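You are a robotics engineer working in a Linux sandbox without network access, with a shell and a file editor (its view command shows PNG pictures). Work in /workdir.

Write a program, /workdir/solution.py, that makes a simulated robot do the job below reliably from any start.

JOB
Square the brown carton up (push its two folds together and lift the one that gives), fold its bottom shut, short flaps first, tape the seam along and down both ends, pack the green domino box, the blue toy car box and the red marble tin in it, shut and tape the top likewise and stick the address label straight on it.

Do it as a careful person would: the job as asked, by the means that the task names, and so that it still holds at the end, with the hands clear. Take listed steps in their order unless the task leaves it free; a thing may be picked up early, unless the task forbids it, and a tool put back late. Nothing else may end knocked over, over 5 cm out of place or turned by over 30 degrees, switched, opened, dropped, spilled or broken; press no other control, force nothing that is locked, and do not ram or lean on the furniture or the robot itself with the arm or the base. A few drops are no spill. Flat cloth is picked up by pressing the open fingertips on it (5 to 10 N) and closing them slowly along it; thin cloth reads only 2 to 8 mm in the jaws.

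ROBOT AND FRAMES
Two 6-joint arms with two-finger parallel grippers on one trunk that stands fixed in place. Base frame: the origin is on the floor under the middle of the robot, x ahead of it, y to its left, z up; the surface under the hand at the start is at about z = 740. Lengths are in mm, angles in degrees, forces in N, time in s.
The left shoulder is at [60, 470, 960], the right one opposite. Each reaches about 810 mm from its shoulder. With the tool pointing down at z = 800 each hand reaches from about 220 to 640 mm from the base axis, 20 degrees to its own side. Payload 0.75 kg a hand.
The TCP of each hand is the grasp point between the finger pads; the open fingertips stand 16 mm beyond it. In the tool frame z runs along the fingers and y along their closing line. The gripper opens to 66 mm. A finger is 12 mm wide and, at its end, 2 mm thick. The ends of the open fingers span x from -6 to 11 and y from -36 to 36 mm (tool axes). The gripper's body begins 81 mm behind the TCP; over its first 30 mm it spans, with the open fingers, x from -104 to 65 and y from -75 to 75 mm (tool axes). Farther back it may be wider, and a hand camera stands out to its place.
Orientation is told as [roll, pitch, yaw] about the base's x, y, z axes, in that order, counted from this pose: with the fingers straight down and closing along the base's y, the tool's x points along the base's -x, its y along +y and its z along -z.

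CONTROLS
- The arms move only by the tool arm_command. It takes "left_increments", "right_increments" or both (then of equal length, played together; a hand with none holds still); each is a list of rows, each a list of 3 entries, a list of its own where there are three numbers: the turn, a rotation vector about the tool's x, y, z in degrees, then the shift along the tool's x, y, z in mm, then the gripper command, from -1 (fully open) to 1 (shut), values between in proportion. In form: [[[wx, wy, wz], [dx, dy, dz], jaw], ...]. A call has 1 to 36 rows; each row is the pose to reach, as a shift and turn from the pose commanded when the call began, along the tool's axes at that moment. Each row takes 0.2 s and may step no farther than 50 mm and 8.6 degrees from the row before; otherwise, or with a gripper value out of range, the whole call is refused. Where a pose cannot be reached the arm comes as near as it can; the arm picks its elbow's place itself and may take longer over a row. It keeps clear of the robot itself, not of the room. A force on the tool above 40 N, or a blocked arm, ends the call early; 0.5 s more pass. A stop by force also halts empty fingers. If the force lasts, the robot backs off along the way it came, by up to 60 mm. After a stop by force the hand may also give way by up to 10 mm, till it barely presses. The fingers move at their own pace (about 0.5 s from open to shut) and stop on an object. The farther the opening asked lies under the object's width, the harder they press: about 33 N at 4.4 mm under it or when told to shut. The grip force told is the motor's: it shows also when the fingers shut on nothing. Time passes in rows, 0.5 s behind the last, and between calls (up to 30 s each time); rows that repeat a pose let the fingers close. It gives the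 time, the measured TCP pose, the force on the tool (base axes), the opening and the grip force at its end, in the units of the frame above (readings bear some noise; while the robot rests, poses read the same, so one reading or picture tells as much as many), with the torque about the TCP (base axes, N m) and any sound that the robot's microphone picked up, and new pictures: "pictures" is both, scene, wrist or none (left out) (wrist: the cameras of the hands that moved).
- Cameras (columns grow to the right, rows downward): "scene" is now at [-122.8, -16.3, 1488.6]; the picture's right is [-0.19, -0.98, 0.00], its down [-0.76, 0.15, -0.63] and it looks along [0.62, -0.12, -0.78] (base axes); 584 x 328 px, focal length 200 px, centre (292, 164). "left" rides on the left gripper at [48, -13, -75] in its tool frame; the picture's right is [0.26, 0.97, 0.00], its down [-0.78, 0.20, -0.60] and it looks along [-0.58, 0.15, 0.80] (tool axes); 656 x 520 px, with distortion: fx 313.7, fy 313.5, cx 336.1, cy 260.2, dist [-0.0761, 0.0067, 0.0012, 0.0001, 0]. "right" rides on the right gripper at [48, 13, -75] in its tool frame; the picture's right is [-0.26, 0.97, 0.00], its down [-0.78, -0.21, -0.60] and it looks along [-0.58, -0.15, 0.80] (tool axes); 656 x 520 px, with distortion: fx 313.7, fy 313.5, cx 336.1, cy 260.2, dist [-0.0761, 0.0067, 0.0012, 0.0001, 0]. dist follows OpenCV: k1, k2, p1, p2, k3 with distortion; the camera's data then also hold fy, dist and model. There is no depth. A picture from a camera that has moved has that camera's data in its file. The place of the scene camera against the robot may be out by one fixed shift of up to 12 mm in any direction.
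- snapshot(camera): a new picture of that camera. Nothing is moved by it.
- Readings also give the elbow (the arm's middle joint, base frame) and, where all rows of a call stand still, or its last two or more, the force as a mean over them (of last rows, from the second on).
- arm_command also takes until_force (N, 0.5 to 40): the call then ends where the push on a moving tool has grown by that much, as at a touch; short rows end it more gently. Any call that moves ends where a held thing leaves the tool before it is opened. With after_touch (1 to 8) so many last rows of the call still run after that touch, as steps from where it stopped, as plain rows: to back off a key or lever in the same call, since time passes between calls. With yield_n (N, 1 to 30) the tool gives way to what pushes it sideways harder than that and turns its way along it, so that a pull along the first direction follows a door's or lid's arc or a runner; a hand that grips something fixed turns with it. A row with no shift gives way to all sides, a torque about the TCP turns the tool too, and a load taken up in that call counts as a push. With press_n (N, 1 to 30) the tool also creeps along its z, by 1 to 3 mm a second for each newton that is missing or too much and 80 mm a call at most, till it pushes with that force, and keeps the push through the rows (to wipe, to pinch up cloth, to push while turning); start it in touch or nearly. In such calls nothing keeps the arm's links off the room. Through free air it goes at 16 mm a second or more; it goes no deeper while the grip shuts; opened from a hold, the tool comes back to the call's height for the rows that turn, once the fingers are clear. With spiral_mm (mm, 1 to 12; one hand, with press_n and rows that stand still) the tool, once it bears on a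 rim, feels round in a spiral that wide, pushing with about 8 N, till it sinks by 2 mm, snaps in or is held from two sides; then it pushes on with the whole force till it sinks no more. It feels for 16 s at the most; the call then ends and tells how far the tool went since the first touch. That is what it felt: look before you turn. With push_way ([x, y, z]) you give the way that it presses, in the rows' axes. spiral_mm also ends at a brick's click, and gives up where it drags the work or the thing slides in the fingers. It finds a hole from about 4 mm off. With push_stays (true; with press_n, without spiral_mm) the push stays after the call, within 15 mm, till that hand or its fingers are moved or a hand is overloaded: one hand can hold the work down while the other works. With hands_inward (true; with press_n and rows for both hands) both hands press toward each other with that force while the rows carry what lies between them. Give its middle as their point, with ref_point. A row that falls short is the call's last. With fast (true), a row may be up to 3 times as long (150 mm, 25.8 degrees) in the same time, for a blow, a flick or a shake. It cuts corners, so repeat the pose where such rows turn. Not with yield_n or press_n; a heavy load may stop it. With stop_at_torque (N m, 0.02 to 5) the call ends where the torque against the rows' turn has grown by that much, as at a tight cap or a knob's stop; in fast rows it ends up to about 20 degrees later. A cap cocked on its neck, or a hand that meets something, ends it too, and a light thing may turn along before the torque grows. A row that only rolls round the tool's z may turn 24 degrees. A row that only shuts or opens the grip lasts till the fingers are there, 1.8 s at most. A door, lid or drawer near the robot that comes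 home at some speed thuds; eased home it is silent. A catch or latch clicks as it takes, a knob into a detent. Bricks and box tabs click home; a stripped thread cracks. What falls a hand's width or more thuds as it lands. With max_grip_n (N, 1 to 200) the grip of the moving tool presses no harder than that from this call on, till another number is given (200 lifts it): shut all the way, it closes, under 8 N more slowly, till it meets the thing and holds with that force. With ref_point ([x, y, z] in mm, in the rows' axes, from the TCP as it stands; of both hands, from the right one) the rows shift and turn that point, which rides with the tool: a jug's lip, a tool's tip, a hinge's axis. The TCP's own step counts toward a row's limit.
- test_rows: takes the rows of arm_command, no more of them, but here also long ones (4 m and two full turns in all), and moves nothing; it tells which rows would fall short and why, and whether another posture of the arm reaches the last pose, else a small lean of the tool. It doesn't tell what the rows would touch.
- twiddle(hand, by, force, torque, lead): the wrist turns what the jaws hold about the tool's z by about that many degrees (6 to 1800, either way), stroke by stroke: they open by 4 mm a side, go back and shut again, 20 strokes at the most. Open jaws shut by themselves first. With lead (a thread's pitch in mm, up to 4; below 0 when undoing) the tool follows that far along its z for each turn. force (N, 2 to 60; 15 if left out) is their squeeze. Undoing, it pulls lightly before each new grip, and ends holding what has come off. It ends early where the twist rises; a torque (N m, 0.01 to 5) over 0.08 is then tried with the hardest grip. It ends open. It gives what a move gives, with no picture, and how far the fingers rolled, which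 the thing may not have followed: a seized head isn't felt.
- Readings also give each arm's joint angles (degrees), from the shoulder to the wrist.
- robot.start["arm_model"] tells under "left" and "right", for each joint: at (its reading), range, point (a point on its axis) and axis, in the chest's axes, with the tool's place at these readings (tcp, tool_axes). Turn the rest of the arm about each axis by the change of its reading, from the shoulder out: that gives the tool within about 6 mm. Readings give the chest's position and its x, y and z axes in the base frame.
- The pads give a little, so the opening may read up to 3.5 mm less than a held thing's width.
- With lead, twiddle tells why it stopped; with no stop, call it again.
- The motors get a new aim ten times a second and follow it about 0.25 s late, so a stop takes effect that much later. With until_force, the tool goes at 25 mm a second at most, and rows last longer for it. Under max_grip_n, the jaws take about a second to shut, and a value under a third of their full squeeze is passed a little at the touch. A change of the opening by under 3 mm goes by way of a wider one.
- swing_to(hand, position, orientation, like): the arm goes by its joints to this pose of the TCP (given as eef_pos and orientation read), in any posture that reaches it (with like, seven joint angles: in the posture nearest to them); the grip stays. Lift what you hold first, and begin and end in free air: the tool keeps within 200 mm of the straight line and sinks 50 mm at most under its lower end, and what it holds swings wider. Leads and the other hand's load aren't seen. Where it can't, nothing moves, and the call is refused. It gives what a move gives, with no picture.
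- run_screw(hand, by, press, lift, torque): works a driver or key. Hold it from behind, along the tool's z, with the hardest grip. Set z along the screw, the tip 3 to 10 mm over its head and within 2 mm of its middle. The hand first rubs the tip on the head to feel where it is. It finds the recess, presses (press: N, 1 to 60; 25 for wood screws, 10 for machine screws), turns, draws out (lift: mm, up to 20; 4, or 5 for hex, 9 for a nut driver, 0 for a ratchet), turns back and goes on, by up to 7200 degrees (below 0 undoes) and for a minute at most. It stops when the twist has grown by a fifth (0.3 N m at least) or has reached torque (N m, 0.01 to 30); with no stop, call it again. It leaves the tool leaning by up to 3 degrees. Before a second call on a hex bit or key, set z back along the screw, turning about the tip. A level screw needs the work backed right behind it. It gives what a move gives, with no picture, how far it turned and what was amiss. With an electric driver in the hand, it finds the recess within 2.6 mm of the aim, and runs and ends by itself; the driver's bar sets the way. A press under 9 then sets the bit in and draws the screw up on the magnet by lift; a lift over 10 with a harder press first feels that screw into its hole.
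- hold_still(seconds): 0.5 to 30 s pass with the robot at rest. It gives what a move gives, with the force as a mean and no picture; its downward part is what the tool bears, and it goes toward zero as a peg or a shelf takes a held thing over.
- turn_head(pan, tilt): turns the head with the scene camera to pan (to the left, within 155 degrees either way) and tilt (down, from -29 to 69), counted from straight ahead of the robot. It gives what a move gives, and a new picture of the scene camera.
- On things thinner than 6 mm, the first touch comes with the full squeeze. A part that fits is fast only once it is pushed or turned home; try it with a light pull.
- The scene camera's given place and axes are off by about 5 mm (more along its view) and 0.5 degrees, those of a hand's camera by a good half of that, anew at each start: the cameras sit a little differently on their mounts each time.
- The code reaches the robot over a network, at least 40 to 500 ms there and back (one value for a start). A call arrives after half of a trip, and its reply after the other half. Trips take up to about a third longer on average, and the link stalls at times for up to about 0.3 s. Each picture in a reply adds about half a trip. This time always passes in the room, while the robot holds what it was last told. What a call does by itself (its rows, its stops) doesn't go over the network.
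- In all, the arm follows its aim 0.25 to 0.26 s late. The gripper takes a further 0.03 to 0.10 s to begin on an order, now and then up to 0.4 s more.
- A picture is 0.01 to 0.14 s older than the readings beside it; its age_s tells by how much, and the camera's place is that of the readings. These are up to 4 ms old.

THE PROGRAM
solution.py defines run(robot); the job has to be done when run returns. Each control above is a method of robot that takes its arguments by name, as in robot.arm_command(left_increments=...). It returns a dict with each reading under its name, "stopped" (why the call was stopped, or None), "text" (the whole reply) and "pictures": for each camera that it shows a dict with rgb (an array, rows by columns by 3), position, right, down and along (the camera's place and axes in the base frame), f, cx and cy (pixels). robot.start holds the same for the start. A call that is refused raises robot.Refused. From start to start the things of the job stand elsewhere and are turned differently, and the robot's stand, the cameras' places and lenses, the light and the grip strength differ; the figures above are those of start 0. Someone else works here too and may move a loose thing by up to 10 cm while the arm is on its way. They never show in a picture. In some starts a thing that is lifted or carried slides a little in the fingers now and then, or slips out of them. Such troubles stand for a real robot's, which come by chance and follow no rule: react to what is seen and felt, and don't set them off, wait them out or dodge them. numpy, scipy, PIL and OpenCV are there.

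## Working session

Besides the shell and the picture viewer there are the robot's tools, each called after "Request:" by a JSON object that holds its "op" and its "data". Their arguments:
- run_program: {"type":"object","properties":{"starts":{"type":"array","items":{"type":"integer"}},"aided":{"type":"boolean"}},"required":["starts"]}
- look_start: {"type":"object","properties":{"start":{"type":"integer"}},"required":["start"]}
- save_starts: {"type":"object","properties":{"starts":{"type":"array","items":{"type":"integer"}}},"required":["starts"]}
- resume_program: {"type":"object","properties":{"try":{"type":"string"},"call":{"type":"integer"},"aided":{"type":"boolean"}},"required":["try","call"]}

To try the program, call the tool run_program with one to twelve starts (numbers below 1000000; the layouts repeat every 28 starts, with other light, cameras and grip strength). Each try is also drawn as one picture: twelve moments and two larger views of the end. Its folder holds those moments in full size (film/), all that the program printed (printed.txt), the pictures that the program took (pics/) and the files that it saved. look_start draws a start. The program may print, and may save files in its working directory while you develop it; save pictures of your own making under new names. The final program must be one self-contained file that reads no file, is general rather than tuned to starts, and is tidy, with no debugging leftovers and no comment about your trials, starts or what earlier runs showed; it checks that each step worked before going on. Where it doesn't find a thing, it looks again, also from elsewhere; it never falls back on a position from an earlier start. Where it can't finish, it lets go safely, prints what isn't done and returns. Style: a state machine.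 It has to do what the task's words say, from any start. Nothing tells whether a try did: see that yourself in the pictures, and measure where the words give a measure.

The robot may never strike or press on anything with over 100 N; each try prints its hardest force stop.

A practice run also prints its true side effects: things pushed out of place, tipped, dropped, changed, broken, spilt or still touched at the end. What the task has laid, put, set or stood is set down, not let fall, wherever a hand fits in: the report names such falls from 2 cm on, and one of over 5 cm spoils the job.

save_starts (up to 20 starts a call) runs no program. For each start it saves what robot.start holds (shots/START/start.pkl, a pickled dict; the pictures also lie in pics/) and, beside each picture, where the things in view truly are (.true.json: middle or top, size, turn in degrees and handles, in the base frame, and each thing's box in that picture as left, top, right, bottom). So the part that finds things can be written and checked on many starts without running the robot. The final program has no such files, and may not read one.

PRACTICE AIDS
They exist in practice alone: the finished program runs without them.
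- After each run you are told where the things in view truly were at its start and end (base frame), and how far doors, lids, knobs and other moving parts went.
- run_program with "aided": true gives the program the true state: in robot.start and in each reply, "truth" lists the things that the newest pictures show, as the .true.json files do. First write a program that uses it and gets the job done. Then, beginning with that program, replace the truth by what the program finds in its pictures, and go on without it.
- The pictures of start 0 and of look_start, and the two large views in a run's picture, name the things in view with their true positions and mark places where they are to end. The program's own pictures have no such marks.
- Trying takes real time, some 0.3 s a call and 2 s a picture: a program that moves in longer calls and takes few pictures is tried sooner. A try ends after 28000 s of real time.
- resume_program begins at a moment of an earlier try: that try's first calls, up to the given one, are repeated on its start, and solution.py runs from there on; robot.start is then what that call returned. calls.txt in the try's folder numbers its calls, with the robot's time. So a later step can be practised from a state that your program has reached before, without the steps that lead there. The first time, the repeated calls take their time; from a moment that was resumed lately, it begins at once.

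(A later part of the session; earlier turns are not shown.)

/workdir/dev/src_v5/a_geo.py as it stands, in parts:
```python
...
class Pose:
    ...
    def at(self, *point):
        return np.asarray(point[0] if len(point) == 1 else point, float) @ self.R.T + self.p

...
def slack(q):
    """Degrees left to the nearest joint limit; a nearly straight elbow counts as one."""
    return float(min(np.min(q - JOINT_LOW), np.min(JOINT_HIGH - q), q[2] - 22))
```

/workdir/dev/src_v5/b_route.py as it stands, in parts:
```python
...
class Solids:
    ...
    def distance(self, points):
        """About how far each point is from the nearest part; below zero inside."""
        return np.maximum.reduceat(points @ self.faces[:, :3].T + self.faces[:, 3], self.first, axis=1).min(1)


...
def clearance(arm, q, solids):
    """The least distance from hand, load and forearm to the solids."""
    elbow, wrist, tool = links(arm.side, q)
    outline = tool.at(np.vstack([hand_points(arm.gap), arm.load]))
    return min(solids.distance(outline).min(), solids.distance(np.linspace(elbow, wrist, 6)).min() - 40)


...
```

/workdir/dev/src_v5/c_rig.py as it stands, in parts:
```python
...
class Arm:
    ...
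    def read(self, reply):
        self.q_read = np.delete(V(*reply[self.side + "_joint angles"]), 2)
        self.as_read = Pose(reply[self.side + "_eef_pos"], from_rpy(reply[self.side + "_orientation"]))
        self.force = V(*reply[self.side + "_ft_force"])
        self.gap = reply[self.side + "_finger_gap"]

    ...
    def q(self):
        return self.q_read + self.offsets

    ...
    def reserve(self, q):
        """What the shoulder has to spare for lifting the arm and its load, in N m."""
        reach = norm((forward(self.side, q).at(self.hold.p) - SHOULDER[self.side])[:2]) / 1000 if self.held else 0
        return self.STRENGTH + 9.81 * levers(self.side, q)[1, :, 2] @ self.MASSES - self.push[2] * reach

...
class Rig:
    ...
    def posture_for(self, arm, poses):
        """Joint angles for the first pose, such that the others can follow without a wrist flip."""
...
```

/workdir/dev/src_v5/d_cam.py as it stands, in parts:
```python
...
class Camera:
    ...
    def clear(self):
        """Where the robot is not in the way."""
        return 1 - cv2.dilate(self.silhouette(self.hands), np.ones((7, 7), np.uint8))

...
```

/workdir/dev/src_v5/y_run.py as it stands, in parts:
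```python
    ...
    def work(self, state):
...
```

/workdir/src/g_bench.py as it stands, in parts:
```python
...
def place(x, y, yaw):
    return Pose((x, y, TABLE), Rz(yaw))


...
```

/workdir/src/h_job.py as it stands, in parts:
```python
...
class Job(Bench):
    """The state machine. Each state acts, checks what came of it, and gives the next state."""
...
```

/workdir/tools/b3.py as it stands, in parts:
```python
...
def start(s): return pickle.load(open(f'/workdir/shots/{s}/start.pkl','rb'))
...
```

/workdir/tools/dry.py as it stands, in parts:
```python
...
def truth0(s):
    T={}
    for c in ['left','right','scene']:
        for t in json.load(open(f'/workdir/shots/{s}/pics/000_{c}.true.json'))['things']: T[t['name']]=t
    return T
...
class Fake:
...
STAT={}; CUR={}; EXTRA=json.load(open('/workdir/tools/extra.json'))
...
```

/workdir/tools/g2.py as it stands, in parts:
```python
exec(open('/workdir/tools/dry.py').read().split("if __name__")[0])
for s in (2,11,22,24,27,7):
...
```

```bash
cd /workdir && sed -n 340,700p src/h_job.py; cat src/y_run.py
```

```text
        start = self.carton.pose
        self.move(hands(start, END - 6, -30), jaws={arm: [jaw_for(14)] for arm in ends}, step=4, hold=2)
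        if max(arm.gap for arm in ends) > 28:
            raise Trouble("a short flap does not go right in")
        if goal:
            self.move([hands(start.blend(goal, t), END - 6, -30) for t in np.linspace(0, 1, 13)[1:]])
            self.carton.pose = goal
        self.move(hands(self.carton.pose, END - 12, -30), jaws={arm: [jaw_for(40)] for arm in ends}, hold=1)
        self.move([{arm: within_reach(arm.side, pose) for arm, pose in hands(self.carton.pose, along, rise).items()}
                   for along, rise in ((END - 12, 30), (END + 35, 70))], step=10)
        self.ends_down = True

    def behind_long_flap(self, arm, along, angle, away=0):
        side, (lean, half, x) = SIDE[arm.side], (28, 8, (0, -1, 0)) if arm is self.left else (35, 2, (-1, 0, 0))
        flap = self.carton.pose @ Pose((along, side * (FLANK - CARD / 2), self.crease), Rx(side * angle))
        tips = flap.at(0, side * (CARD / 2 + away + half * max(cosd(angle + lean), 0)), np.interp(angle, (45, 90), (56, 50)))
        return within_reach(arm.side, hand(self.carton.pose, self.carton.pose.local(tips), slant(lean, 0, -side), x))

    def fold_long(self, arms, along):
        """Fold long flaps down with shut fingers, and keep them pressed."""
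        flaps = {arm: 4 if arm is self.left else 3 for arm in arms}
        starts = {arm: min(self.carton.angles[flap], 45) for arm, flap in flaps.items()}
        outside = [{arm: within_reach(arm.side, self.behind_long_flap(arm, along, start, 25 + start / 2) + rise * max(40 - start, 0))
                    for arm, start in starts.items()} for rise in (UP, 0 * UP)]
        arcs = [{arm: self.behind_long_flap(arm, along, start + t * (92 - start)) for arm, start in starts.items()}
                for t in np.linspace(0, 1, 11)]
        self.approach(outside + arcs, SHUT)
        self.doubts[3:] = 25, 25
        self.move(outside[1:] + arcs, step=10)
        self.press({arm: -14 * UP for arm in arms})
        self.carton.angles[list(flaps.values())] = 90
        if max(self.carton.pose.local(arm.tips)[2] for arm in arms) > self.crease + 16:
            raise Trouble("a long flap does not go down")

    def release_long(self, along):
        arcs = [{arm: self.behind_long_flap(arm, along, angle, away) for arm in self.arms}
                for angle, away in ((85, 4), (60, 4), (35, 6), (30, 50))]
        self.move(arcs[0], push={arm: NO_PUSH for arm in self.arms})
        self.move(arcs[1:], step=12)
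        self.carton.angles[3:] = 44

    def fold_bottom_ends(self):
        ends = {self.left: -1, self.right: 1}
        arcs = [{arm: self.behind_short_flap(end, angle) for arm, end in ends.items()} for angle in range(0, 127, 9)]
        self.approach([{arm: self.behind_short_flap(end, 0, 20) for arm, end in ends.items()}] + arcs, OPEN)
        self.carton.angles[1:3] = 40
        self.move(arcs, step=10)
        self.pinch_ends(ends, self.work_place @ Pose((0, 0, 0), Rz(7)))
        return "inspect"

    def fold_second(self, arm, along):
        """Fold a long flap while the other hand keeps its own one pressed, and so steadies the carton."""
        self.confirm(self.carton, [self.picture()], on_table(15, 6, *0 * self.carton.angles))
        self.fold_long([arm], along)

    def fold_sides(self):
        """Fold both long flaps at once, so that the light carton is not pushed away, unless one is half down already."""
        half_down = [arm for arm, angle in zip((self.right, self.left), self.carton.angles[3:]) if angle > 28]
        self.fold_long(half_down or self.arms, -30)
        if half_down:
            self.fold_second(self.other(half_down[0]), -30)
        self.release_long(-30)
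        return "inspect"

    def fold_top(self):
        """The left hand holds the near flap down and steadies the carton, till a long flap lies over the short ones."""
        left, right = self.arms

        def near(angle, away=0):
            flap = Pose((CARD / 2 - END, 65, self.crease - 4), Ry(angle))
            tips = flap.at(-CARD / 2 - away - 9 * abs(cosd(angle + 52)), 0, np.interp(angle, (30, 90), (52, 44)))
            return hand(self.carton.pose, tips, slant(52, 1, 0), (-1, 0, 0))

        arcs = [{left: near(min(angle, 104)), right: self.behind_short_flap(1, angle)} for angle in range(0, 127, 9)]
        self.approach([{left: near(0, 22), right: self.behind_short_flap(1, 0, 20)}] + arcs, OPEN)
        self.carton.angles[1:3], self.doubts[1:3] = 40, (15, 15)
        self.move(arcs[:11], step=10)
        self.move(arcs[11:], step=10, push={left: -5 * UP})
        self.pinch_ends({right: 1})
        self.grip({left: jaw_for(48)}, push={left: self.carton.pose.R @ V(0, -5, -5)})
        self.carton.angles[1:3] = 95
        self.fold_long([right], -60)
        self.grip({left: OPEN})
        self.move({left: left.goal.shifted(0, 0, -85)}, step=12, push={left: NO_PUSH})
        self.fold_second(left, -60)
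        self.release_long(-60)
        return "inspect"

    # ------------------------------------------------------------ taping

    def hold_shut(self):
        """The right hand presses its long flap flat, and the left one takes both over, astride the seam."""
        left, right = self.arms

        def astride(across, rise, lean):
            return hand(self.carton.pose, (-65, across, self.crease + rise), slant(lean, 1, 0), (-1, 0, 0))

        self.locate(self.gun, right)
        self.fold_long([right], 30)
        self.travel(left, astride(16, 100, 25), astride(0, 0, 34), jaw=OPEN)
        self.settle(left)
        self.move({left: [astride(16, 45, 30), astride(0, 4, 34)]}, step=8, push={left: -8 * UP})
        self.press({left: -22 * UP}, rows=4)
        self.move({right: right.goal.shifted(0, 0, -70)}, step=12, push={right: NO_PUSH})
        self.carton.angles[3:] = 90
        from_above = self.view(right, self.carton.pose.at(30, 0, self.crease), 220 * UP)
        if not self.confirm(self.carton, [from_above], on_table(12, 6, 0, 0, 0, 0, 0)):
            raise Trouble("the carton's top is not clear to see")
        if self.carton.pose.local(left.tips)[2] > self.crease + 16:
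            raise Trouble("the flaps are not held down")
        return "fetch_gun"

    def gun_at(self, along, height, pitch, across=0):
        """The right tool's pose that has the gun's roller at that place by the carton, square to the nearest wall.

        At the near wall the hand comes right behind the roller, or the push would turn the gun in the fingers.
        """
        near = along < -END
        yaw = 3 * near - self.carton.angles[0] * (abs(along) > END)
        roller = Pose((along, across + 5 * near, height), Rz(yaw) @ Ry(pitch) @ Rx(90))
        return self.carton.pose @ roller @ Pose(-ROLLER) @ self.right.hold.inv()

    def fetch_gun(self):
        """Pick the gun up. Its weight turns it in the fingers, so set its angle with its side plate against the carton."""
        right = self.right

        def grasp(lean):
            return Pose((-38, -17, 19), axes(slant(lean, 1, 0), x=V(1, 0, 0)))

        def by_wall(away, rise=0):
            return self.gun_at(80, self.crease - 30 + rise, 105, -FLANK - ROLLER[2] - away)

        self.locate(self.gun, right)
        self.pick_up(right, self.gun, [grasp(42), grasp(36)], 44, GUN_WEIGHT, (0, 6, -6, 12, -12, 18, -18))
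        self.travel(right, by_wall(55), by_wall(0))
        right.hold = grasp(32).inv()
        self.move({right: by_wall(0)}, step=10, spin=3)
        self.move({right: [by_wall(25), by_wall(25, 70)]})
        return "tape"

    def tape(self):
        """Roll tape up the far wall, along the seam and down the near wall, and cut it by pitching the gun."""
        left, right, carton, tool = self.left, self.right, self.carton.pose, self.gun_at
        top, wall = self.crease + CARD / 2, END + ROLLER_RADIUS
        foot, riding = top - TAPE_TAIL, top + ROLLER_RADIUS

        def roll(along, height, pitch, push_along, push_up, **options):
            """Take the roller there while it pushes. Gives where it has got to."""
            push = carton.R @ V(push_along, 0, push_up + GUN_WEIGHT)
            brace = carton.R @ V(-0.7 * push_along * (abs(along) > END), 0, left.push[2])
            self.move({right: tool(along, height, pitch), left: left.goal}, push={right: push, left: brace}, **{"step": 6, "spin": 4, **options})
            return carton.local(self.gun.pose.at(ROLLER))[::2]

        way = ((wall, top + 40, 90), (wall + 20, top, 120), (0, top, 90), (-wall, top, 38), (-wall, foot, 28))
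        self.travel(right, *(tool(*stop) for stop in way))
        self.check_hold(right, left, None)
        steep = self.roomiest((135, 130, 125, 120), lambda pitch: [{right: tool(wall + 20, foot, pitch)}, {right: tool(wall, top + 25, pitch)}],
                              self.carton, enough=10, table=True)
        shallow = self.roomiest(range(6, 31, 4), lambda pitch: [{right: tool(-wall - 12, top - depth, pitch + depth / 3)} for depth in (0, 33)],
                                self.carton, enough=10, table=True)
        self.move({right: [tool(wall + 24, top + 15, 105), tool(wall + 20, foot + 20, steep - 5)]})
        snug = right.gap
        for force in (10, 13, 16):
            roll(wall + 14, foot + 8, steep, 0, 0, step=20)
            self.settle(right, within=1.5)
            self.sounds.clear()
            roll(wall, foot + 8, steep, 0, 0)
            far, _ = roll(wall, foot + 8, steep, -force, 0, hold=2)
            roll(far, top, steep, -force, 3)
            if "rip" in self.sounds:
                break
            roll(wall + 14, top, steep, 0, 0)
        else:
            raise Trouble("the tape does not take")
        for above in riding + np.arange(2, 45, 6):
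            # The push prises the fingers apart, and the roller trails below its reading by that.
            if roll(far - 3, above, steep, -6, 3)[1] - 5 - 6.5 * (right.gap - snug) > riding - 3:
                break
        roll(END - 6, above - 5, 118, -3, 0)
        if roll(END - 12, riding + 1, 110, -3, -7)[1] < top - 3:
            raise Trouble("the roller does not get over the edge")
        _, height = roll(80, riding, 100, -3, -9)
        roll(28, height, 95, -3, -9)
        self.hold_aside()
        roll(-60, height, 78, -3, -10)
        roll(-wall - 10, height, 66, -2, -10)
        for force in (13, 16, 19):
            # The roller springs off the edge, and the tape goes on only from near where it last stuck.
            roll(-wall - 12, top, shallow, 0, 0, step=12, spin=6)
            self.settle(right, within=3)
            roll(-wall, top - 3, shallow, force - 1, 0, hold=1)
            near, _ = roll(-wall, top - 18, shallow + 6, force, 0)
            roll(near, top - 33, shallow + 11, force, 0, hold=1)
            roll(near, foot + 3, 40, force, 0, spin=3)
            roll(near, foot - 4, 56, force - 1, 0, spin=2)
            roll(-wall - 24, foot, 55, 0, 0)
            if "snap" in self.sounds:
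                break
        self.move({right: tool(-wall - 34, top + 60, 55)})
        self.press({left: NO_PUSH}, rows=2)
        self.move({left: left.goal.shifted(0, 0, -80)})
        self.put_back(right)
        return "inspect"

    def hold_aside(self):
        """Move the left hand out of the gun's way, and let it hold the carton from beside the tape."""
        left = self.left
        beside = hand(self.carton.pose, (-30, 69, self.crease + 4), slant(42, cosd(50), -sind(50)), (-cosd(50), sind(50), 0))
        self.press({left: NO_PUSH}, rows=2)
        self.move({left: left.goal + 25 * UP}, jaws={left: [SHUT]})
        self.move({left: [beside + 23 * UP, beside]})
        self.press({left: -22 * UP})

    def check_tape(self):
        """All along the seam and down both walls, the tape's colour has to stand out from the card beside it."""
        carton, top = self.carton.pose, self.crease + CARD / 2
        middle, sides = range(-12, 13, 3), [y for y in range(-66, 67, 3) if abs(y) > 44]
        for end in (-1, 1):
            camera = self.view(self.right, carton.at(end * END, 0, top - 10), carton.R @ V(90 * end, -70, 160))
            for along, depth in [(along, 0) for along in range(0, 109, 12)] + [(END, depth) for depth in (12, 21, 30)]:
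                tape, card = (camera.warmth(carton.at(lattice((end * along,), ys, (top - depth,)))) for ys in (middle, sides))
                if tape < card + 0.25:
                    return "hold_shut"
        self.taped, self.carton.angles[3:] = True, 90
        return "turn_over" if self.crease == BOTTOM_UP else "stick_label"

    # ------------------------------------------------------------ packing

    def pack(self):
        thing, arm, lean, grip, along, entering, landing, leaving = self.to_pack[0]
        size = np.ptp(thing.points, axis=0)
        grasps = [hand(Pose((0, 0, size[2]), Rz(yaw)), (grip, 0, -16), slant(lean, 1, 0), (-1, 0, 0)) for yaw in (0, 180)]
        self.locate(thing, arm)
        if thing.shape is tin:
            grasps = [grasp.turned(yaw * UP, grasp.p) for yaw in range(0, 180, 20) for grasp in grasps]
        elif self.room_to_take(arm, thing, thing.pose, grasps) < 8:
            self.draw_out(arm, thing, grasps)
        self.pick_up(arm, thing, grasps, 66, 1.5)
        carton, across = self.carton.pose, (0, 4, -4, 7)[self.attempt % 4]

        def lowered(height):
            """The tool when the thing is that far above the carton's floor. It passes the flaps' edges nearer the middle."""
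            tilt = np.interp(height, (8, 55, 125, 175), (landing, entering, entering, entering / 2))
            middle = np.interp(height, (125, 175), (along, 0.75 * along))
            tool = Pose((0, 0, 0), Rx(tilt) @ axes(slant(lean, 1, 0), x=V(-1, 0, 0)))
            load = tool.at(arm.load)
            tool += V(middle - load[:, 0].mean(), across - tool.at(0, 0, -86)[1], 2 * CARD + height - load[:, 2].min())
            return within_reach(arm.side, carton @ tool, 592)

        self.travel(arm, lowered(215), lowered(150), lowered(0))
        self.check_hold(arm, arm)
        self.settle(arm)
        self.check_carton()
        self.move({arm: [lowered(175), lowered(140)]}, step=15)
        self.settle(arm)
        heights = [110, 85, 60, 35, 10]
        for i, height in enumerate(heights):
            self.move({arm: lowered(height)}, step=10)
            if arm.pose.p[2] - arm.goal.p[2] > 13:
                self.move({arm: [lowered(h) for h in heights[i::-1] + [125, 175, 215]]}, step=15)
                raise Trouble("something is in the way of the %s" % thing.name)
        self.move({arm: lowered(-1)}, step=4, push={arm: NO_PUSH})
        aside = arm.goal.turned((leaving - landing) * carton.R[:, 0], arm.goal.at(0, 0, -86))
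        way_out = [aside, aside.shifted(0, 0, -18)] + [lowered(h) for h in (55, 125, 175, 200)]
        self.let_go(arm)
        self.move({arm: way_out}, step=12)
        return "check_packed"

    def check_packed(self):
        """The thing's colour has to show inside the carton."""
        thing, arm = self.to_pack[0][:2]
        camera = self.view(arm, self.carton.pose.at(-20, 0, 40), 300 * UP)
        inside = self.carton.pose.at(lattice(range(-116, 117, 3), range(-81, 82, 3), (45,)))
        if camera.share(thing.colours[0], inside)[0] > 0.003:
            self.things.remove(thing)
            self.to_pack.pop(0)
        else:
            thing.pose = None
        return "inspect"

    # ------------------------------------------------------------ the label

    def stick_label(self):
        """Pinch the label's free edge, peel it off, lay its other edge on the carton and press it on."""
        left, right, sticker = self.left, self.right, self.label

        def pinch(frame, twist, back=0):
            tool = Pose((0, -36, 72), Rx(-25) @ Rz(twist) @ axes(V(0, 1, 0), x=V(1, 0, 0)))
            return frame @ tool.shifted(0, 0, -16 - back)

        def presser(along, rise):
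            return hand(top, (along, 0, rise), slant(20, -0.9, 0.44), (-1, 0, 0))

        self.locate(sticker, left)
        self.carton.print_colours = ["white"]
        feeder = sticker.pose
        twist = self.roomiest((0, 10, -10, 18, -18, 26, -26, 34, -34),
                              lambda t: [{left: pinch(feeder, t, back)} for back in (45, 0)], sticker, enough=24)
        self.travel(left, pinch(feeder, twist, 45), pinch(feeder, twist), jaw=jaw_for(30))
        self.settle(left, within=1.5)
        self.move({left: pinch(feeder, twist)}, step=6)
        self.settle(left, within=1.5)
        self.grip({left: SHUT})
        taken_at = left.q
        self.move({left: pinch(feeder.shifted(0, 0, 15), twist)}, step=3)
        self.move({left: pinch(feeder.shifted(0, -15, 45), twist)}, step=5)
        self.move({left: pinch(feeder.shifted(0, -45, 120), twist)}, step=10)
        left.held, left.hold, self.taken_at = Thing("label", label, ["white"]), pinch(ORIGIN, twist).inv(), taken_at
        for _ in range(3):
            top = self.carton.pose.shifted(0, -8, self.crease + CARD / 2)
            laid = top @ Pose((8, 0, 36 - 72), Rz(-90))
            self.travel(left, pinch(laid + 75 * UP, twist), pinch(laid, twist))
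            if not self.has_moved(self.carton, self.picture(), 10):
                break
        self.move({left: pinch(laid + 20 * UP, twist)}, step=10)
        self.settle(left, within=1.5)
        self.move({left: pinch(laid, twist)}, step=4)
        left.held = None
        self.travel(right, presser(32, 35), presser(32, 0), jaw=jaw_for(50))
        self.move({right: presser(32, 1)}, step=6)
        self.press({right: -8 * UP})
        self.move({left: left.goal + 5 * UP}, jaws={left: [jaw_for(12)]}, hold=2)
        self.move({left: pinch(laid + 5 * UP, twist, 30)}, step=4)
        self.move({left: left.goal.shifted(0, 0, -40) + 70 * UP})
        self.park(left)
        for along in (0, -34):
            self.move({right: [right.goal + 30 * UP, presser(along, 30)]}, push={right: NO_PUSH})
            self.move({right: presser(along, 1)}, step=6)
            self.press({right: -8 * UP})
        self.move({right: right.goal + 60 * UP}, push={right: NO_PUSH})
        return "check_label"

    def check_label(self):
        """The label has to lie on the carton, in line with its edges."""
        camera = self.view(self.right, self.carton.pose.at(0, 0, self.crease), V(-20, -40, 260))
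        self.confirm(self.carton, [camera], on_table(15, 8, *0 * self.carton.angles))
        top = self.carton.pose.shifted(0, 0, self.crease + CARD / 2)
        stuck = Thing("label", partial(cuboid, *LABEL, 0.2), ["white"], yaws=top.yaw + np.arange(45, 136, 10))
        match = search(stuck, camera, level=top.p[2])
        if match.quality < 0.5 or np.abs(top.local(stuck.pose.p)).max() > FLANK:
            return "inspect"
        if abs(wrap(stuck.pose.yaw - top.yaw, 90)) > 10:
            print("Not done: the label is on the carton, but not straight.")
        self.park()
        return "done"

    # ------------------------------------------------------------ running the states

    def recover(self):
        self.back_off()
        if self.crease == UPRIGHT and self.to_pack and not self.to_pack[0].thing.pose:
            return "check_packed"
        return self.after_trouble

    def not_done(self):
        """The parts of the job that are still open."""
        bottom_up = self.crease == BOTTOM_UP
        parts = [("squaring the carton", self.carton.shape is lying_carton), ("shutting and taping its bottom", bottom_up and not self.taped),
                 *(("packing the " + packing.thing.name, True) for packing in self.to_pack),
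                 ("shutting and taping its top", bottom_up or not self.taped), ("sticking the label on", True)]
        return ", ".join(name for name, is_open in parts if is_open)

    def work(self, state):
        visits = Counter()
        while state != "done":
            step = state, self.crease, len(self.to_pack)
            self.attempt, visits[step] = visits[step], visits[step] + 1
            if self.attempt >= {"inspect": 30, "recover": 10}.get(state, 5):
                with suppress(Trouble, self.robot.Refused):
                    self.back_off()
                print("Not done:", self.not_done())
                return
            try:
                state = getattr(self, state)()
            except (Trouble, self.robot.Refused) as trouble:
                print("%s: %s" % (state, trouble))
                state, self.trouble = "recover", trouble


def run(robot):
    Job(robot).work("calibrate")
```

```bash
cd /workdir && cat tools/dry.py tools/mk tools/sum; cat tools/ed.py; cat dev/hx.py
```

```text
"""kinematic dry run on the saved layouts: dry.py [starts] """
import warnings; warnings.simplefilter('ignore')
import os; os.environ['OMP_NUM_THREADS']=os.environ['OPENBLAS_NUM_THREADS']='1'
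import glob, sys, json, pickle, traceback
for _f in ['']: exec(compile(''.join(open(f).read() for f in sorted(glob.glob('/workdir/src/[a-y]_*.py'))), 'all', 'exec'))
np.set_printoptions(precision=0, suppress=True, linewidth=200)
def truth0(s):
    T={}
    for c in ['left','right','scene']:
        for t in json.load(open(f'/workdir/shots/{s}/pics/000_{c}.true.json'))['things']: T[t['name']]=t
    return T
NAMES={'carton':'brown carton','tape gun':'red tape gun','label':'address label','domino box':'green domino box','toy car box':'blue toy car box','marble tin':'red marble tin'}
class Fake:
    Refused = RuntimeError
    def __init__(s, n):
        s.start = pickle.load(open(f'/workdir/shots/{n}/start.pkl','rb')); s.calls=0; s.rows=0; s.pics=0
        s.q = {h: np.delete(V(*s.start[h+'_joint angles']),2) for h in SIDE}; s.gap={h:66. for h in SIDE}
    def reply(s):
        r = dict(stopped=None, text="heard: rip, snap"); s.calls+=1
        for h in SIDE:
            P = forward(h, s.q[h])
            r.update({h + '_joint angles': np.insert(s.q[h], 2, 0), h + '_eef_pos': P.p, h + '_orientation': to_rpy(P.R), h + '_ft_force': [0, 0, 10], h + '_finger_gap': s.gap[h]})
        return r
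    def __getattr__(s, n): return lambda **k: s.reply()
class Cam:
    def share(s,*a,**k): return 1.0,1.0
    def warmth(s,p): return 1.0*(len(p)<10)
CACHE={}; EDGES=json.load(open('/workdir/tools/edges.json')); table_edge=lambda c:EDGES[str(CUR['s'])]
STAT={}; CUR={}; EXTRA=json.load(open('/workdir/tools/extra.json'))
def stack():
    f=sys._getframe(2); out=[]
    while f:
        out.append(f); f=f.f_back
        if f and f.f_code.co_name=='work': return out[::-1]
    return []
def note(job, arm, qs):
    st=stack(); name=st[0].f_code.co_name+('' if job.crease==BOTTOM_UP else '^')+(str(len(job.to_pack)) if st[0].f_code.co_name=='pack' else '')
    busy=[f.f_locals.get('thing') for f in st]+([job.label] if 'label' in name else [])+([job.gun] if name.startswith('tape') and any(f.f_code.co_name=='put_back' for f in st) else [])
    travel=any(f.f_code.co_name=='travel' for f in st)
    for q in qs:
        e,w,tool=links(arm.side,q); P=tool.at(np.vstack([hand_points(arm.gap),arm.load])); F=np.linspace(e,w,6)
        def cl(parts):
            key=b''.join(p.tobytes() for p in parts)
            if key not in CACHE: CACHE[key]=Solids(parts)
            return min(CACHE[key].distance(P).min(),CACHE[key].distance(F).min()-40)
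        o=job.other(arm); O=links(o.side,o.q_goal)[2].at(np.vstack([hand_points(o.gap),o.load]))
        vals={'res':35*arm.reserve(q) if name[:4]!='tape' or travel else 35*(arm.reserve(q)+(arm.push[2]-3.5*bool(arm.held))*norm((tool.at(arm.hold.p if arm.held else 0*UP)-SHOULDER[arm.side])[:2])/1000*bool(arm.held)),'q5':abs(q[4]) if not travel else 99,'slack':slack(q),'stand':cl([STAND]),'card':cl(job.fences[-1:] or [STAND]),'arms':np.linalg.norm(P[:,None]-O,axis=2).min()}
        if P[:,2].min()<850:
          for t in job.standing(job.carton,*busy): vals[t.name]=cl(t.room_taken())
        for k,v in vals.items():
            key=(name,arm.side[0],k)
            if v<STAT.get(key,(1e9,))[0]: STAT[key]=(v,CUR['id'],st[0].f_lineno)
            if v<LIM.get(k,6): CUR.setdefault('bad',{}).setdefault(key,set()).add(CUR['s'])
LIM={'q5':8,'slack':1,'stand':8,'arms':15,'res':5}
_send=Rig.send; _swing=Rig.swing
def send(self, rows, options):
    for arm,r in rows.items():
        self.robot.q[arm.side]=r[-1].q; g=33*(1-r[-1].jaw)
        t=[f.f_locals.get('thing') for f in stack() if f.f_code.co_name=='pick_up']
        self.robot.gap[arm.side]=max(g,arm.held.width if arm.held else t[0].width if t else 0)
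    n=len(r); self.robot.rows+=n; old={a:a.q_goal for a in rows}
    for i in range(n-1,-1,-3):
        for a in rows: a.q_goal=rows[a][i].q
        for a in rows: note(self,a,[rows[a][i].q])
    return _send(self, rows, options)
def swing(self, arm, q, *a): self.robot.q[arm.side]=q; return _swing(self, arm, q, *a)
def picture(self, arm=None): self.robot.pics+=1; return Cam()
Rig.send=send; Rig.swing=swing; Rig.picture=picture
def fit(thing,*a,**k): thing.pose=thing.pose+0; return Match(1.,1.)
def search(thing,*a,**k):
    if 'level' in k: thing.pose=CUR['job'].carton.pose+105*UP; return Match(1.,1.)
    t=CUR['T'].get(NAMES[thing.name]) or EXTRA.get(str(CUR['s']),{}).get(thing.name) or (dict(centre=[569,-466,0],yaw=10) if thing.name=='tape gun' else dict(centre=[505,-45],yaw=-90))
    thing.pose=Pose(V(*t['centre'][:2],740),Rz(t['yaw'])); return Match(1.,1.)
_lc=Job.look_at_carton
def look_at_carton(self):
    if abs(self.carton.pose.yaw-self.work_place.yaw-7)<.1: self.carton.pose=self.work_place
    if CUR.get('pert') and self.carton.shape is not lying_carton and not CUR.pop('shifted',0):
        d=CUR['pert']; self.carton.pose=place(*(self.place.p[:2]+d[:2]),self.place.yaw+d[2])
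    _lc(self)
_sh=Job.shift
def shift(self):
    CUR['shifted']=1; return _sh(self)
Job.shift=shift
Job.look_at_carton=look_at_carton
_ch=Job.check_hold
def check_hold(self,arm,*v):
    if arm.held is self.gun and os.environ.get('DROOP'):
        G=arm.hold; arm.hold=G.turned(float(os.environ['DROOP'])*G.R[:,1],np.zeros(3))
    else: _ch(self,arm,*v)
Job.check_hold=check_hold
_do=Job.draw_out
def draw_out(self,arm,thing,g):
    a=thing.pose; _do(self,arm,thing,g); print("draw",CUR["s"],thing.name,(thing.pose.p-a.p)[:2],round(wrap(thing.pose.yaw-a.yaw)),round(self.room_to_take(arm,thing,thing.pose,g)))
Job.draw_out=draw_out
Job.calibrate=lambda self:'survey'
def recover(self):
    if not os.environ.get("PERT") or self.attempt>1: raise SystemExit
    return "inspect"
Job.recover=recover
if __name__=='__main__':
  import multiprocessing as mp, time
  args=[a for a in sys.argv[1:] if a.isdigit()]
  for a in sys.argv[1:]:
    if a.startswith('stop='): setattr(Job,a[5:],lambda self:'done')
  PERTS=eval(os.environ.get('PERT','[None]'))
  def one(a):
    k,s=divmod(a,100)
    STAT.clear(); CUR.clear(); CUR.update(s=s,id=a,pert=PERTS[k],T=truth0(s)); r=Fake(s); job=CUR['job']=Job(r); t0=time.process_time()
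    try: job.work('calibrate')
    except SystemExit: print('  ^ start',s,PERTS[k])
    if args and not PERTS[0]: print(s,'calls',r.calls,'rows',r.rows,'pics',r.pics,'time %.0f'%(r.rows*.2+r.calls*.9+r.pics*2),'cpu %.0f'%(time.process_time()-t0))
    return {k:STAT[k] for k in CUR.get('bad',{})}
  res=mp.Pool(2).map(one,[100*k+s for s in list(map(int,args)) or range(28) for k in range(len(PERTS))],1); LINES=''.join(open(f).read() for f in sorted(glob.glob('/workdir/src/[a-y]_*.py'))).split('\n')
  for key in dict.fromkeys(k for r in res for k in r):
    v=sorted(r[key] for r in res if key in r); print(*key,' '.join('%.0f@%d'%x[:2] for x in v[:6]),'(%d)'%len(v),'|',LINES[v[0][2]-1].strip()[:60])
#!/usr/bin/env python3
# mk [stop=a,b] [x=extra.py] [run:call ...]: build a dev solution;  mk final: the plain one
import sys, glob, pickle, zlib, base64, time, py_compile
src = ''.join(open(f).read() for f in sorted(glob.glob('/workdir/src/[a-y]_*.py')))
if sys.argv[1:] != ['final']:
    src += open('/workdir/dev/hx.py').read()
    for a in sys.argv[1:]:
        if a.startswith('stop='): src += '\nSTOP = %r\n' % a[5:].split(',')
        elif a.startswith('x='): src += open('/workdir/dev/' + a[2:]).read()
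        else:
            r, c = a.split(':'); d = glob.glob('/workdir/runs/%s*' % r.replace('/', '_start'))[0] if '/' not in r else '/workdir/runs/' + r.replace('/', '_start')
            print(d.split('/')[-1], c)
            src += '\nRESUME.append(%r)\n' % base64.b64encode(zlib.compress(pickle.load(open(d + '/dev.pk', 'rb'))['hist'][int(c)]))
open('/workdir/solution.py', 'w').write(src); py_compile.compile('/workdir/solution.py', doraise=True); print('built', time.strftime('%T'))
#!/usr/bin/env python3
# sum RUN [starts]: one paragraph per start
import sys, glob, re
AB=dict(calibrate='',survey='',make_room='',loosen='lo',square='sq',stand_up='up',fold_bottom_ends='fb',fold_sides='fs',hold_shut='hs',fetch_gun='g',tape='T',check_tape='ct',turn_over='to',pack='P',check_packed='',fold_top='ft',shift='SHIFT',stick_label='L',check_label='cl',recover='REC')
for d in sorted(glob.glob('/workdir/runs/%s_start*'%sys.argv[1]),key=lambda d:int(d.split('start')[-1])):
    s=d.split('start')[-1]
    if sys.argv[2:] and s not in sys.argv[2:]: continue
    out=[]
    for l in open(d+'/printed.txt'):
        l=l.rstrip(); m=re.match(r'#(\d+) t\d+ +(\S+) ?(.*)',l)
        if not m:
            if l.strip(): out.append('<<%s>>'%l.strip()[:110])
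            continue
        n,k,r=m.groups()
        if k=='==':
            a=AB.get(r.split()[0],r.split()[0])
            if a: out.append(a+(n if a in('T','P','L','REC','SHIFT','sq','ft') else ''))
        elif k=='!':
            if 'thud' in r or 'snap' in r and 'tape:' not in r: out.append('[%s %s]'%(n,r[:60]))
            elif 'snap' in r: out.append('s'+r.split()[0][-2:])
        elif k=='->' and r.startswith('hold_shut'): out.append('BAD%d'%(len(r.split(' dom')[0].split())-1))
        elif k=='->' and r.startswith('done'): out.append('DONE '+r[r.find('lab'):] if 'lab' in r else 'DONE')
        elif k=='has_moved' and max(map(abs,map(int,re.findall(r'-?\d+',r.split(' d [')[1].split(']')[0]))))>25: out.append('(moved %s %s)'%(r.split()[0],n))
        elif k=='end': out.append('end'+n)
    print(s+':',*out)
def sub(f,a,b,n=1):
    f='/workdir/src/'+[x for x in __import__('os').listdir('/workdir/src') if x.startswith(f) and x.endswith('.py')][0]
    s=open(f).read(); assert s.count(a)>=1,(f,a); assert n==0 or s.count(a)==n,(f,a,s.count(a)); open(f,'w').write(s.replace(a,b))
def cut(f,a,b,new=''):
    f='/workdir/src/'+[x for x in __import__('os').listdir('/workdir/src') if x.startswith(f) and x.endswith('.py')][0]
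    s=open(f).read(); assert s.count(a)==1,(a,s.count(a)); i=s.index(a); j=s.index(b,i+1) if b else len(s); open(f,'w').write(s[:i]+new+s[j:])

# ---- dev harness
import pickle, base64, zlib, sys, traceback, io, types, time as _time
np.set_printoptions(precision=1, suppress=True, linewidth=200)
KNOWN = ('clock', 'left_', 'right_', 'chest', 'head pan', 'left joints', 'right joints', 'truth', 'stops so far')
DEV = dict(calls=0, clock=0.0, state='', job=None); TRACE = []; HIST = {}; SEEN = {}; PICS = {}; FITS = []
STATES = [n for n in '''calibrate survey inspect make_room loosen square stand_up fold_bottom_ends fold_sides hold_shut fetch_gun tape check_tape
 turn_over pack check_packed fold_top shift stick_label check_label recover'''.split() if hasattr(Job, n)]
class _P(pickle.Pickler):
    def persistent_id(self, o):
        if isinstance(o, (type, types.FunctionType)) and globals().get(o.__name__) is o and o.__module__ == Job.__module__: return o.__name__
class _U(pickle.Unpickler):
    def persistent_load(self, n): return globals()[n]
def dumps(o): f = io.BytesIO(); _P(f).dump(o); return f.getvalue()
def loads(b): return _U(io.BytesIO(b)).load()
def caller():
    f = sys._getframe(2); out = []
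    while f:
        if f.f_code.co_name in STATES: return '%s:%d %s' % (f.f_code.co_name, f.f_lineno, '>'.join(out[::-1][:2]))
        out.append(f.f_code.co_name); f = f.f_back
    return ''
def log(*a): print('#%d t%.0f' % (DEV['calls'], DEV['clock']), *a)
_call = Rig.call
def call(self, name, **k):
    r = _call(self, name, **k); DEV['calls'] += 1; DEV['clock'] = r.get('clock', DEV['clock']); where = caller()
    SEEN.update({t['name']: t for t in r.get('truth', [])})
    extra = [l for l in r.get('text', '').split('\n') if l and l != 'taken' and not l.startswith(KNOWN)]
    if extra and not all(e.startswith('heard: rip') for e in extra): log('   !', where, ' | '.join(extra)[:170])
    TRACE.append(dict(n=DEV['calls'], t=DEV['clock'], name=name, where=where, truth=r.get('truth'), extra=extra,
                      arms={a.side: dict(q=a.q, goal=a.q_goal, play=a.play, trim=a.trim, push=a.push, force=a.force, gap=a.gap, jaw=a.jaw, held=a.held and a.held.name) for a in self.arms},
                      things={t.name: (t.pose.p, t.pose.R, t.angles.copy()) for t in self.things if t.pose}))
    return r
Rig.call = call
_send = Rig.send
def send(self, rows, options):
    stop = _send(self, rows, options)
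    for a in rows: TRACE[-1]['arms'][a.side].update(play=[r.play for r in rows[a] if r.play.any()][-1:], goal=rows[a][-1].q, push=rows[a][-1].push, jaw=rows[a][-1].jaw)
    return stop
Rig.send = send
_picture = Rig.picture
def picture(self, arm=None):
    c = _picture(self, arm); c.n = DEV['calls']
    PICS[c.n] = dict(name=arm.side if arm else 'scene', p=c.pose.p, R=c.pose.R, hands=c.hands, table=c.table_colour, where=caller()); return c
Rig.picture = picture
_fit = fit
def fit(thing, cameras, spread, others=(), coarsest=16):
    before = dumps(thing); P, A = thing.pose, thing.angles; m = _fit(thing, cameras, spread, others, coarsest); by = sys._getframe(1).f_code.co_name.replace('<genexpr>', 'has_moved').replace('confirm_best', 'confirm')
    if by != 'search' and coarsest:
        FITS.append(dict(n=DEV['calls'], by=by, thing=before, after=dumps(thing), pics=[getattr(c, 'n', 0) for c in cameras], spread=spread, others=others, coarsest=coarsest, match=tuple(m)))
        D = P.inv() @ thing.pose
        log('  ', by, thing.name, 'q%.2f s%.2f' % m, 'd', D.p.round().astype(int), turn_of(D.R).round().astype(int), *([thing.angles.round().astype(int)] if len(A) else []), *error(thing))
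    return m
def error(thing):
    name = {'tape gun': 'red tape gun', 'label': 'address label', 'domino box': 'green domino box', 'toy car box': 'blue toy car box', 'marble tin': 'red marble tin'}.get(thing.name)
    t = {t['name']: t for t in TRACE[-1]['truth'] or []}.get(name)
    return ['err', (thing.pose.local(t['centre']) - V(0, 0, {'tape gun': 29, 'label': 75}.get(thing.name, thing.points[:, 2].max() / 2))).round().astype(int)] if t else []
_share = Camera.share
def share(self, colour, points):
    r = _share(self, colour, points)
    if sys._getframe(1).f_code.co_name in ('check_packed',): SHARES.append('%s %.3f/%.1f' % (colour, *r))
    return r
Camera.share = share; SHARES = []
_warmth = Camera.warmth
def warmth(self, points):
    r = _warmth(self, points)
    if len(points) > 10: SHARES[-1] = '%.1f' % (SHARES[-1] - r)
    else: SHARES.append(r)
    return r
Camera.warmth = warmth
def goods_truth():
    c = SEEN.get('brown carton inside'); out = []
    if c and DEV['job'].crease == UPRIGHT:
        F = Pose((*c['top'][:2], 740), Rz(wrap(c['yaw'] + 35, 180) - 35))
        for n, t in SEEN.items():
            if ('box' in n or 'tin' in n or n == 'address label') and norm(F.local(t['centre'])[:2]) < 130:
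                out.append('%s %s %d/%d' % (n.split()[1][:3], F.local(t['centre']).round().astype(int), wrap(t['yaw'] - F.yaw, 90) * ('tin' not in n), t['tilt']))
    return ' '.join(out)
def carton_truth():
    T = {n.replace('brown carton', 'c').strip(): t for n, t in SEEN.items() if n.startswith('brown carton')}
    if 'c' not in T: return ''
    return '%s yaw %s tilt %s ' % (np.round(T['c']['centre']).astype(int), T['c'].get('yaw'), T['c'].get('tilt')) + ' '.join(
        '%s=%.0f' % (''.join(w[0] for w in n.split()[1:] if w != 'flap'), t['now']) for n, t in sorted(T.items()) if 'now' in t and abs(t['now']) >= .5)
class Stop(BaseException): pass
def wrap_state(name):
    inner = getattr(Job, name)
    def state(self):
        key = DEV['calls']
        HIST[key] = dumps(dict(job={k: v for k, v in self.__dict__.items() if k not in ('robot', 'trouble')}, base=BASE, state=name, calls=key, clock=DEV['clock'], seen=SEEN))
        c = self.carton
        if name != 'inspect': log('==', name, *([c.pose.p[:2].round().astype(int), round(c.pose.yaw), c.angles.round().astype(int)] if c.pose else []), '| truth', carton_truth())
        DEV.setdefault('visits', Counter())[name] += 1
        if name in STOP or '%s%d' % (name, DEV['visits'][name]) in STOP:
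            if DEV['state']: raise Stop()
        DEV['state'] = name
        if name == 'recover':
            DEV['recovers'] = DEV.get('recovers', 0) + 1
            if DEV['recovers'] > RECOVERS: raise Stop()
        SHARES.clear(); result = inner(self)
        if name.startswith('check'): log('  ->', result, *SHARES, goods_truth())
        return result
    setattr(Job, name, state)
RECOVERS = 3; STOP = (); RESUME = []
for _n in STATES: wrap_state(_n)
def run(robot):
    for side in SIDE: robot.start.setdefault('pictures', {}).setdefault(side, dict(position=[0, 0, 0], along=[0, 0, 1], right=[1, 0, 0]))
    job = DEV['job'] = Job(robot); state = 'calibrate'
    off = lambda S: max(np.abs(a.q_read - b.q_read).max() for a, b in zip(job.arms, S['job']['arms']))
    for S in sorted((loads(zlib.decompress(base64.b64decode(blob))) for blob in RESUME), key=off):
        if robot.start.get('clock', 0) > 5:
            print('resumed, off by', *[a.q_read - b.q_read for a, b in zip(job.arms, S['job']['arms'])])
            job.__dict__.update(S['job']); BASE.update(S['base']); SEEN.update(S['seen']); DEV.update(calls=S['calls'], clock=S['clock']); state = S['state'].replace('lift_fold', 'square')
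            globals().get('patch', lambda j: None)(job); break
    else:
        if robot.start.get('clock', 0) > 5: print('no state to resume'); return
    try: job.work(state)
    except Stop: pass
    except Exception: print(traceback.format_exc()[-1200:])
    log('end')
    pickle.dump(dict(hist=HIST, trace=TRACE, pics=PICS, fits=FITS, base={k: (v.p, v.R) for k, v in BASE.items()}), open('dev.pk', 'wb')); print(' ' * 2500)
```

```bash
cd /workdir && cat > tools/dd.py <<'EOF'
import sys
src=open('/workdir/tools/dry.py').read().split("if __name__=='__main__':")[0]
exec(src)
def detail(self,arm,pose,solids):
    try: q=self.posture_for(arm,[pose])
    except OutOfReach: return 'X'
    return '%d/%d/%d/%d'%(clearance(arm,q,solids),1.5*abs(q[4]),5*slack(q),35*arm.reserve(q))
_pb=Job.put_back
def put_back(self,arm):
    f=sys._getframe(1)
    if f.f_code.co_name=='draw_out':
        L=f.f_locals; thing=L['thing']; start=L['start']; solids=L['solids']
        print('start',start.p,start.yaw,'grasp',L['grasp'].p,L['grasp'].R[:,2]*10,[(t.name,t.pose.p[:2],round(t.pose.yaw)) for t in self.things])
        for x, y, yaw in sorted(product(range(-50, 101, 25), range(-100, 101, 25), (0, 25, -25)), key=norm):
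            pose = place(start.p[0] + x, start.p[1] + y, start.yaw + yaw)
            if pose.p[0] > min(start.p[0] - 1, WELL_ON_TABLE) and solids.distance(pose.at(L['outline'])).min() > 15:
                print(x,y,yaw,detail(self,arm,pose@L['grasp'],solids),[detail(self,arm,pose@g,solids) for g in L['grasps']])
    _pb(self,arm)
Job.put_back=put_back
Job.fold_top=lambda self:'done'
for s in map(int,sys.argv[1:]):
    STAT.clear(); CUR.clear(); CUR.update(s=s,id=s,pert=None,T=truth0(s)); r=Fake(s); job=CUR['job']=Job(r)
    job.work('calibrate')
EOF
python3 tools/dd.py 6 17 | head -120
```

```text
start [535. 182. 809.] 85.93457937056215 grasp [-38.   0.  36.] [  2.   0. -10.] [('carton', array([412., -70.]), -40), ('tape gun', array([ 572., -466.]), 10), ('domino box', array([535., 182.]), 86), ('toy car box', array([426., 251.]), 177), ('label', array([623., 190.]), -90), ('marble tin', array([ 410., -420.]), -90)]
0 0 0 8/126/23/33 ['1/119/53/45', '1/87/95/57']
0 -25 0 X ['8/127/29/36', '1/90/82/49']
0 25 0 8/118/50/42 ['1/113/72/53', '1/85/106/64']
-25 0 -25 30/100/92/60 ['10/99/96/63', '6/95/101/64']
-25 -25 -25 26/106/74/50 ['3/104/80/54', '6/97/88/56']
0 -50 0 X ['X', '1/94/66/41']
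0 50 0 5/111/70/50 ['1/108/87/61', '8/83/115/71']
-25 -50 0 X ['12/126/37/39', '10/86/91/53']
0 -50 25 X ['X', '1/81/81/45']
-25 -50 25 X ['-9/139/14/35', '14/74/103/58']
-25 -50 -25 7/114/50/40 ['3/111/60/44', '2/101/73/48']
-50 -50 0 -1/124/33/36 ['-9/118/65/51', '-1/80/111/66']
-50 -50 25 X ['-9/128/50/47', '28/68/122/70']
-50 -50 -25 -8/107/74/51 ['28/105/83/56', '-10/94/96/60']
0 -75 0 X ['X', '8/99/47/32']
0 75 0 5/106/86/58 ['1/104/99/68', '8/82/123/77']
-25 -75 0 X ['X', '-4/90/75/44']
0 -75 25 X ['X', '1/86/64/36']
-25 -75 25 X ['X', '24/78/88/48']
-25 -75 -25 -11/124/17/29 ['3/119/34/34', '-13/106/55/39']
25 -75 25 X ['X', '-2/96/32/24']
-50 -75 0 X ['-6/126/40/41', '-18/83/97/57']
-50 -75 25 X ['-5/137/21/37', '12/72/108/60']
-50 -75 -25 -27/115/49/40 ['14/111/62/46', '-29/97/80/51']
0 -100 0 X ['X', '-7/106/21/23']
0 100 0 5/102/99/66 ['12/100/110/74', '14/81/130/82']
-25 -100 0 X ['X', '-21/95/55/35']
0 -100 25 X ['X', '19/92/42/27']
-25 -100 25 X ['X', '9/83/70/39']
-25 -100 -25 X ['X', '-32/112/30/29']
25 -100 25 X ['X', 'X']
25 100 -25 5/93/108/68 ['1/92/104/66', '6/101/93/62']
-50 -100 25 X ['X', '-7/76/92/51']
draw 6 domino box [-0.  0.] 0 1
start [389. 140. 815.] -3.7468777540170657 grasp [-53.   0.  35.] [ 3.  0. -9.] [('carton', array([388., -70.]), -40), ('tape gun', array([ 572., -466.]), 10), ('domino box', array([389., 140.]), -4), ('toy car box', array([458., 235.]), -162), ('label', array([573., 190.]), -90), ('marble tin', array([ 307., -471.]), 158)]
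0 0 0 14/46/209/147 ['-8/56/177/115', '3/101/135/96']
0 -25 0 -1/50/196/135 ['-25/60/164/104', '-15/105/120/86']
0 0 25 -21/68/178/123 ['7/68/168/111', '23/92/145/100']
0 0 -25 38/26/227/163 ['-2/47/183/118', '-2/106/41/94']
25 0 0 -4/46/200/138 ['-6/58/165/105', '16/106/119/85']
0 -25 -25 30/30/216/151 ['-21/51/170/107', '-18/111/51/83']
25 -25 0 -20/51/187/126 ['-11/63/152/94', '0/110/104/75']
25 0 25 -30/69/169/115 ['-5/70/155/100', '14/97/129/89']
25 0 -25 19/28/218/153 ['8/50/171/107', '10/111/33/83']
25 -25 -25 17/32/207/142 ['-10/54/158/96', '-8/116/44/72']
50 0 0 -1/48/191/129 ['-25/61/152/93', '16/112/101/73']
50 -25 0 -20/52/178/117 ['-1/66/138/83', '16/116/84/63']
50 0 25 -27/70/159/106 ['-25/73/142/89', '7/102/112/77']
25 -50 -25 -3/36/195/130 ['-29/59/144/85', '-27/122/54/61']
50 -25 -25 2/34/197/131 ['3/58/145/85', '7/122/37/61']
50 -50 -25 -14/38/185/120 ['-15/63/130/75', '-11/129/47/50']
75 -25 -25 11/37/186/121 ['14/62/130/74', '11/130/30/49']
75 -50 0 -37/59/153/95 ['1/75/108/61', '3/131/36/41']
75 -50 -25 -7/41/174/110 ['0/67/115/64', '4/139/22/39']
100 -25 -25 13/40/174/109 ['8/67/114/62', '1/141/16/38']
75 -75 -25 -26/45/161/99 ['-18/72/98/53', 'X']
100 -50 0 -27/61/142/86 ['9/80/90/50', 'X']
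100 -50 -25 1/44/162/99 ['14/72/98/52', 'X']
100 -75 0 -46/66/126/74 ['-1/86/70/39', 'X']
100 -75 -25 -17/49/149/88 ['-2/78/79/42', 'X']
100 -100 -25 -36/53/134/77 ['-21/85/57/31', 'X']
draw 17 domino box [-0.  0.] 0 5
```

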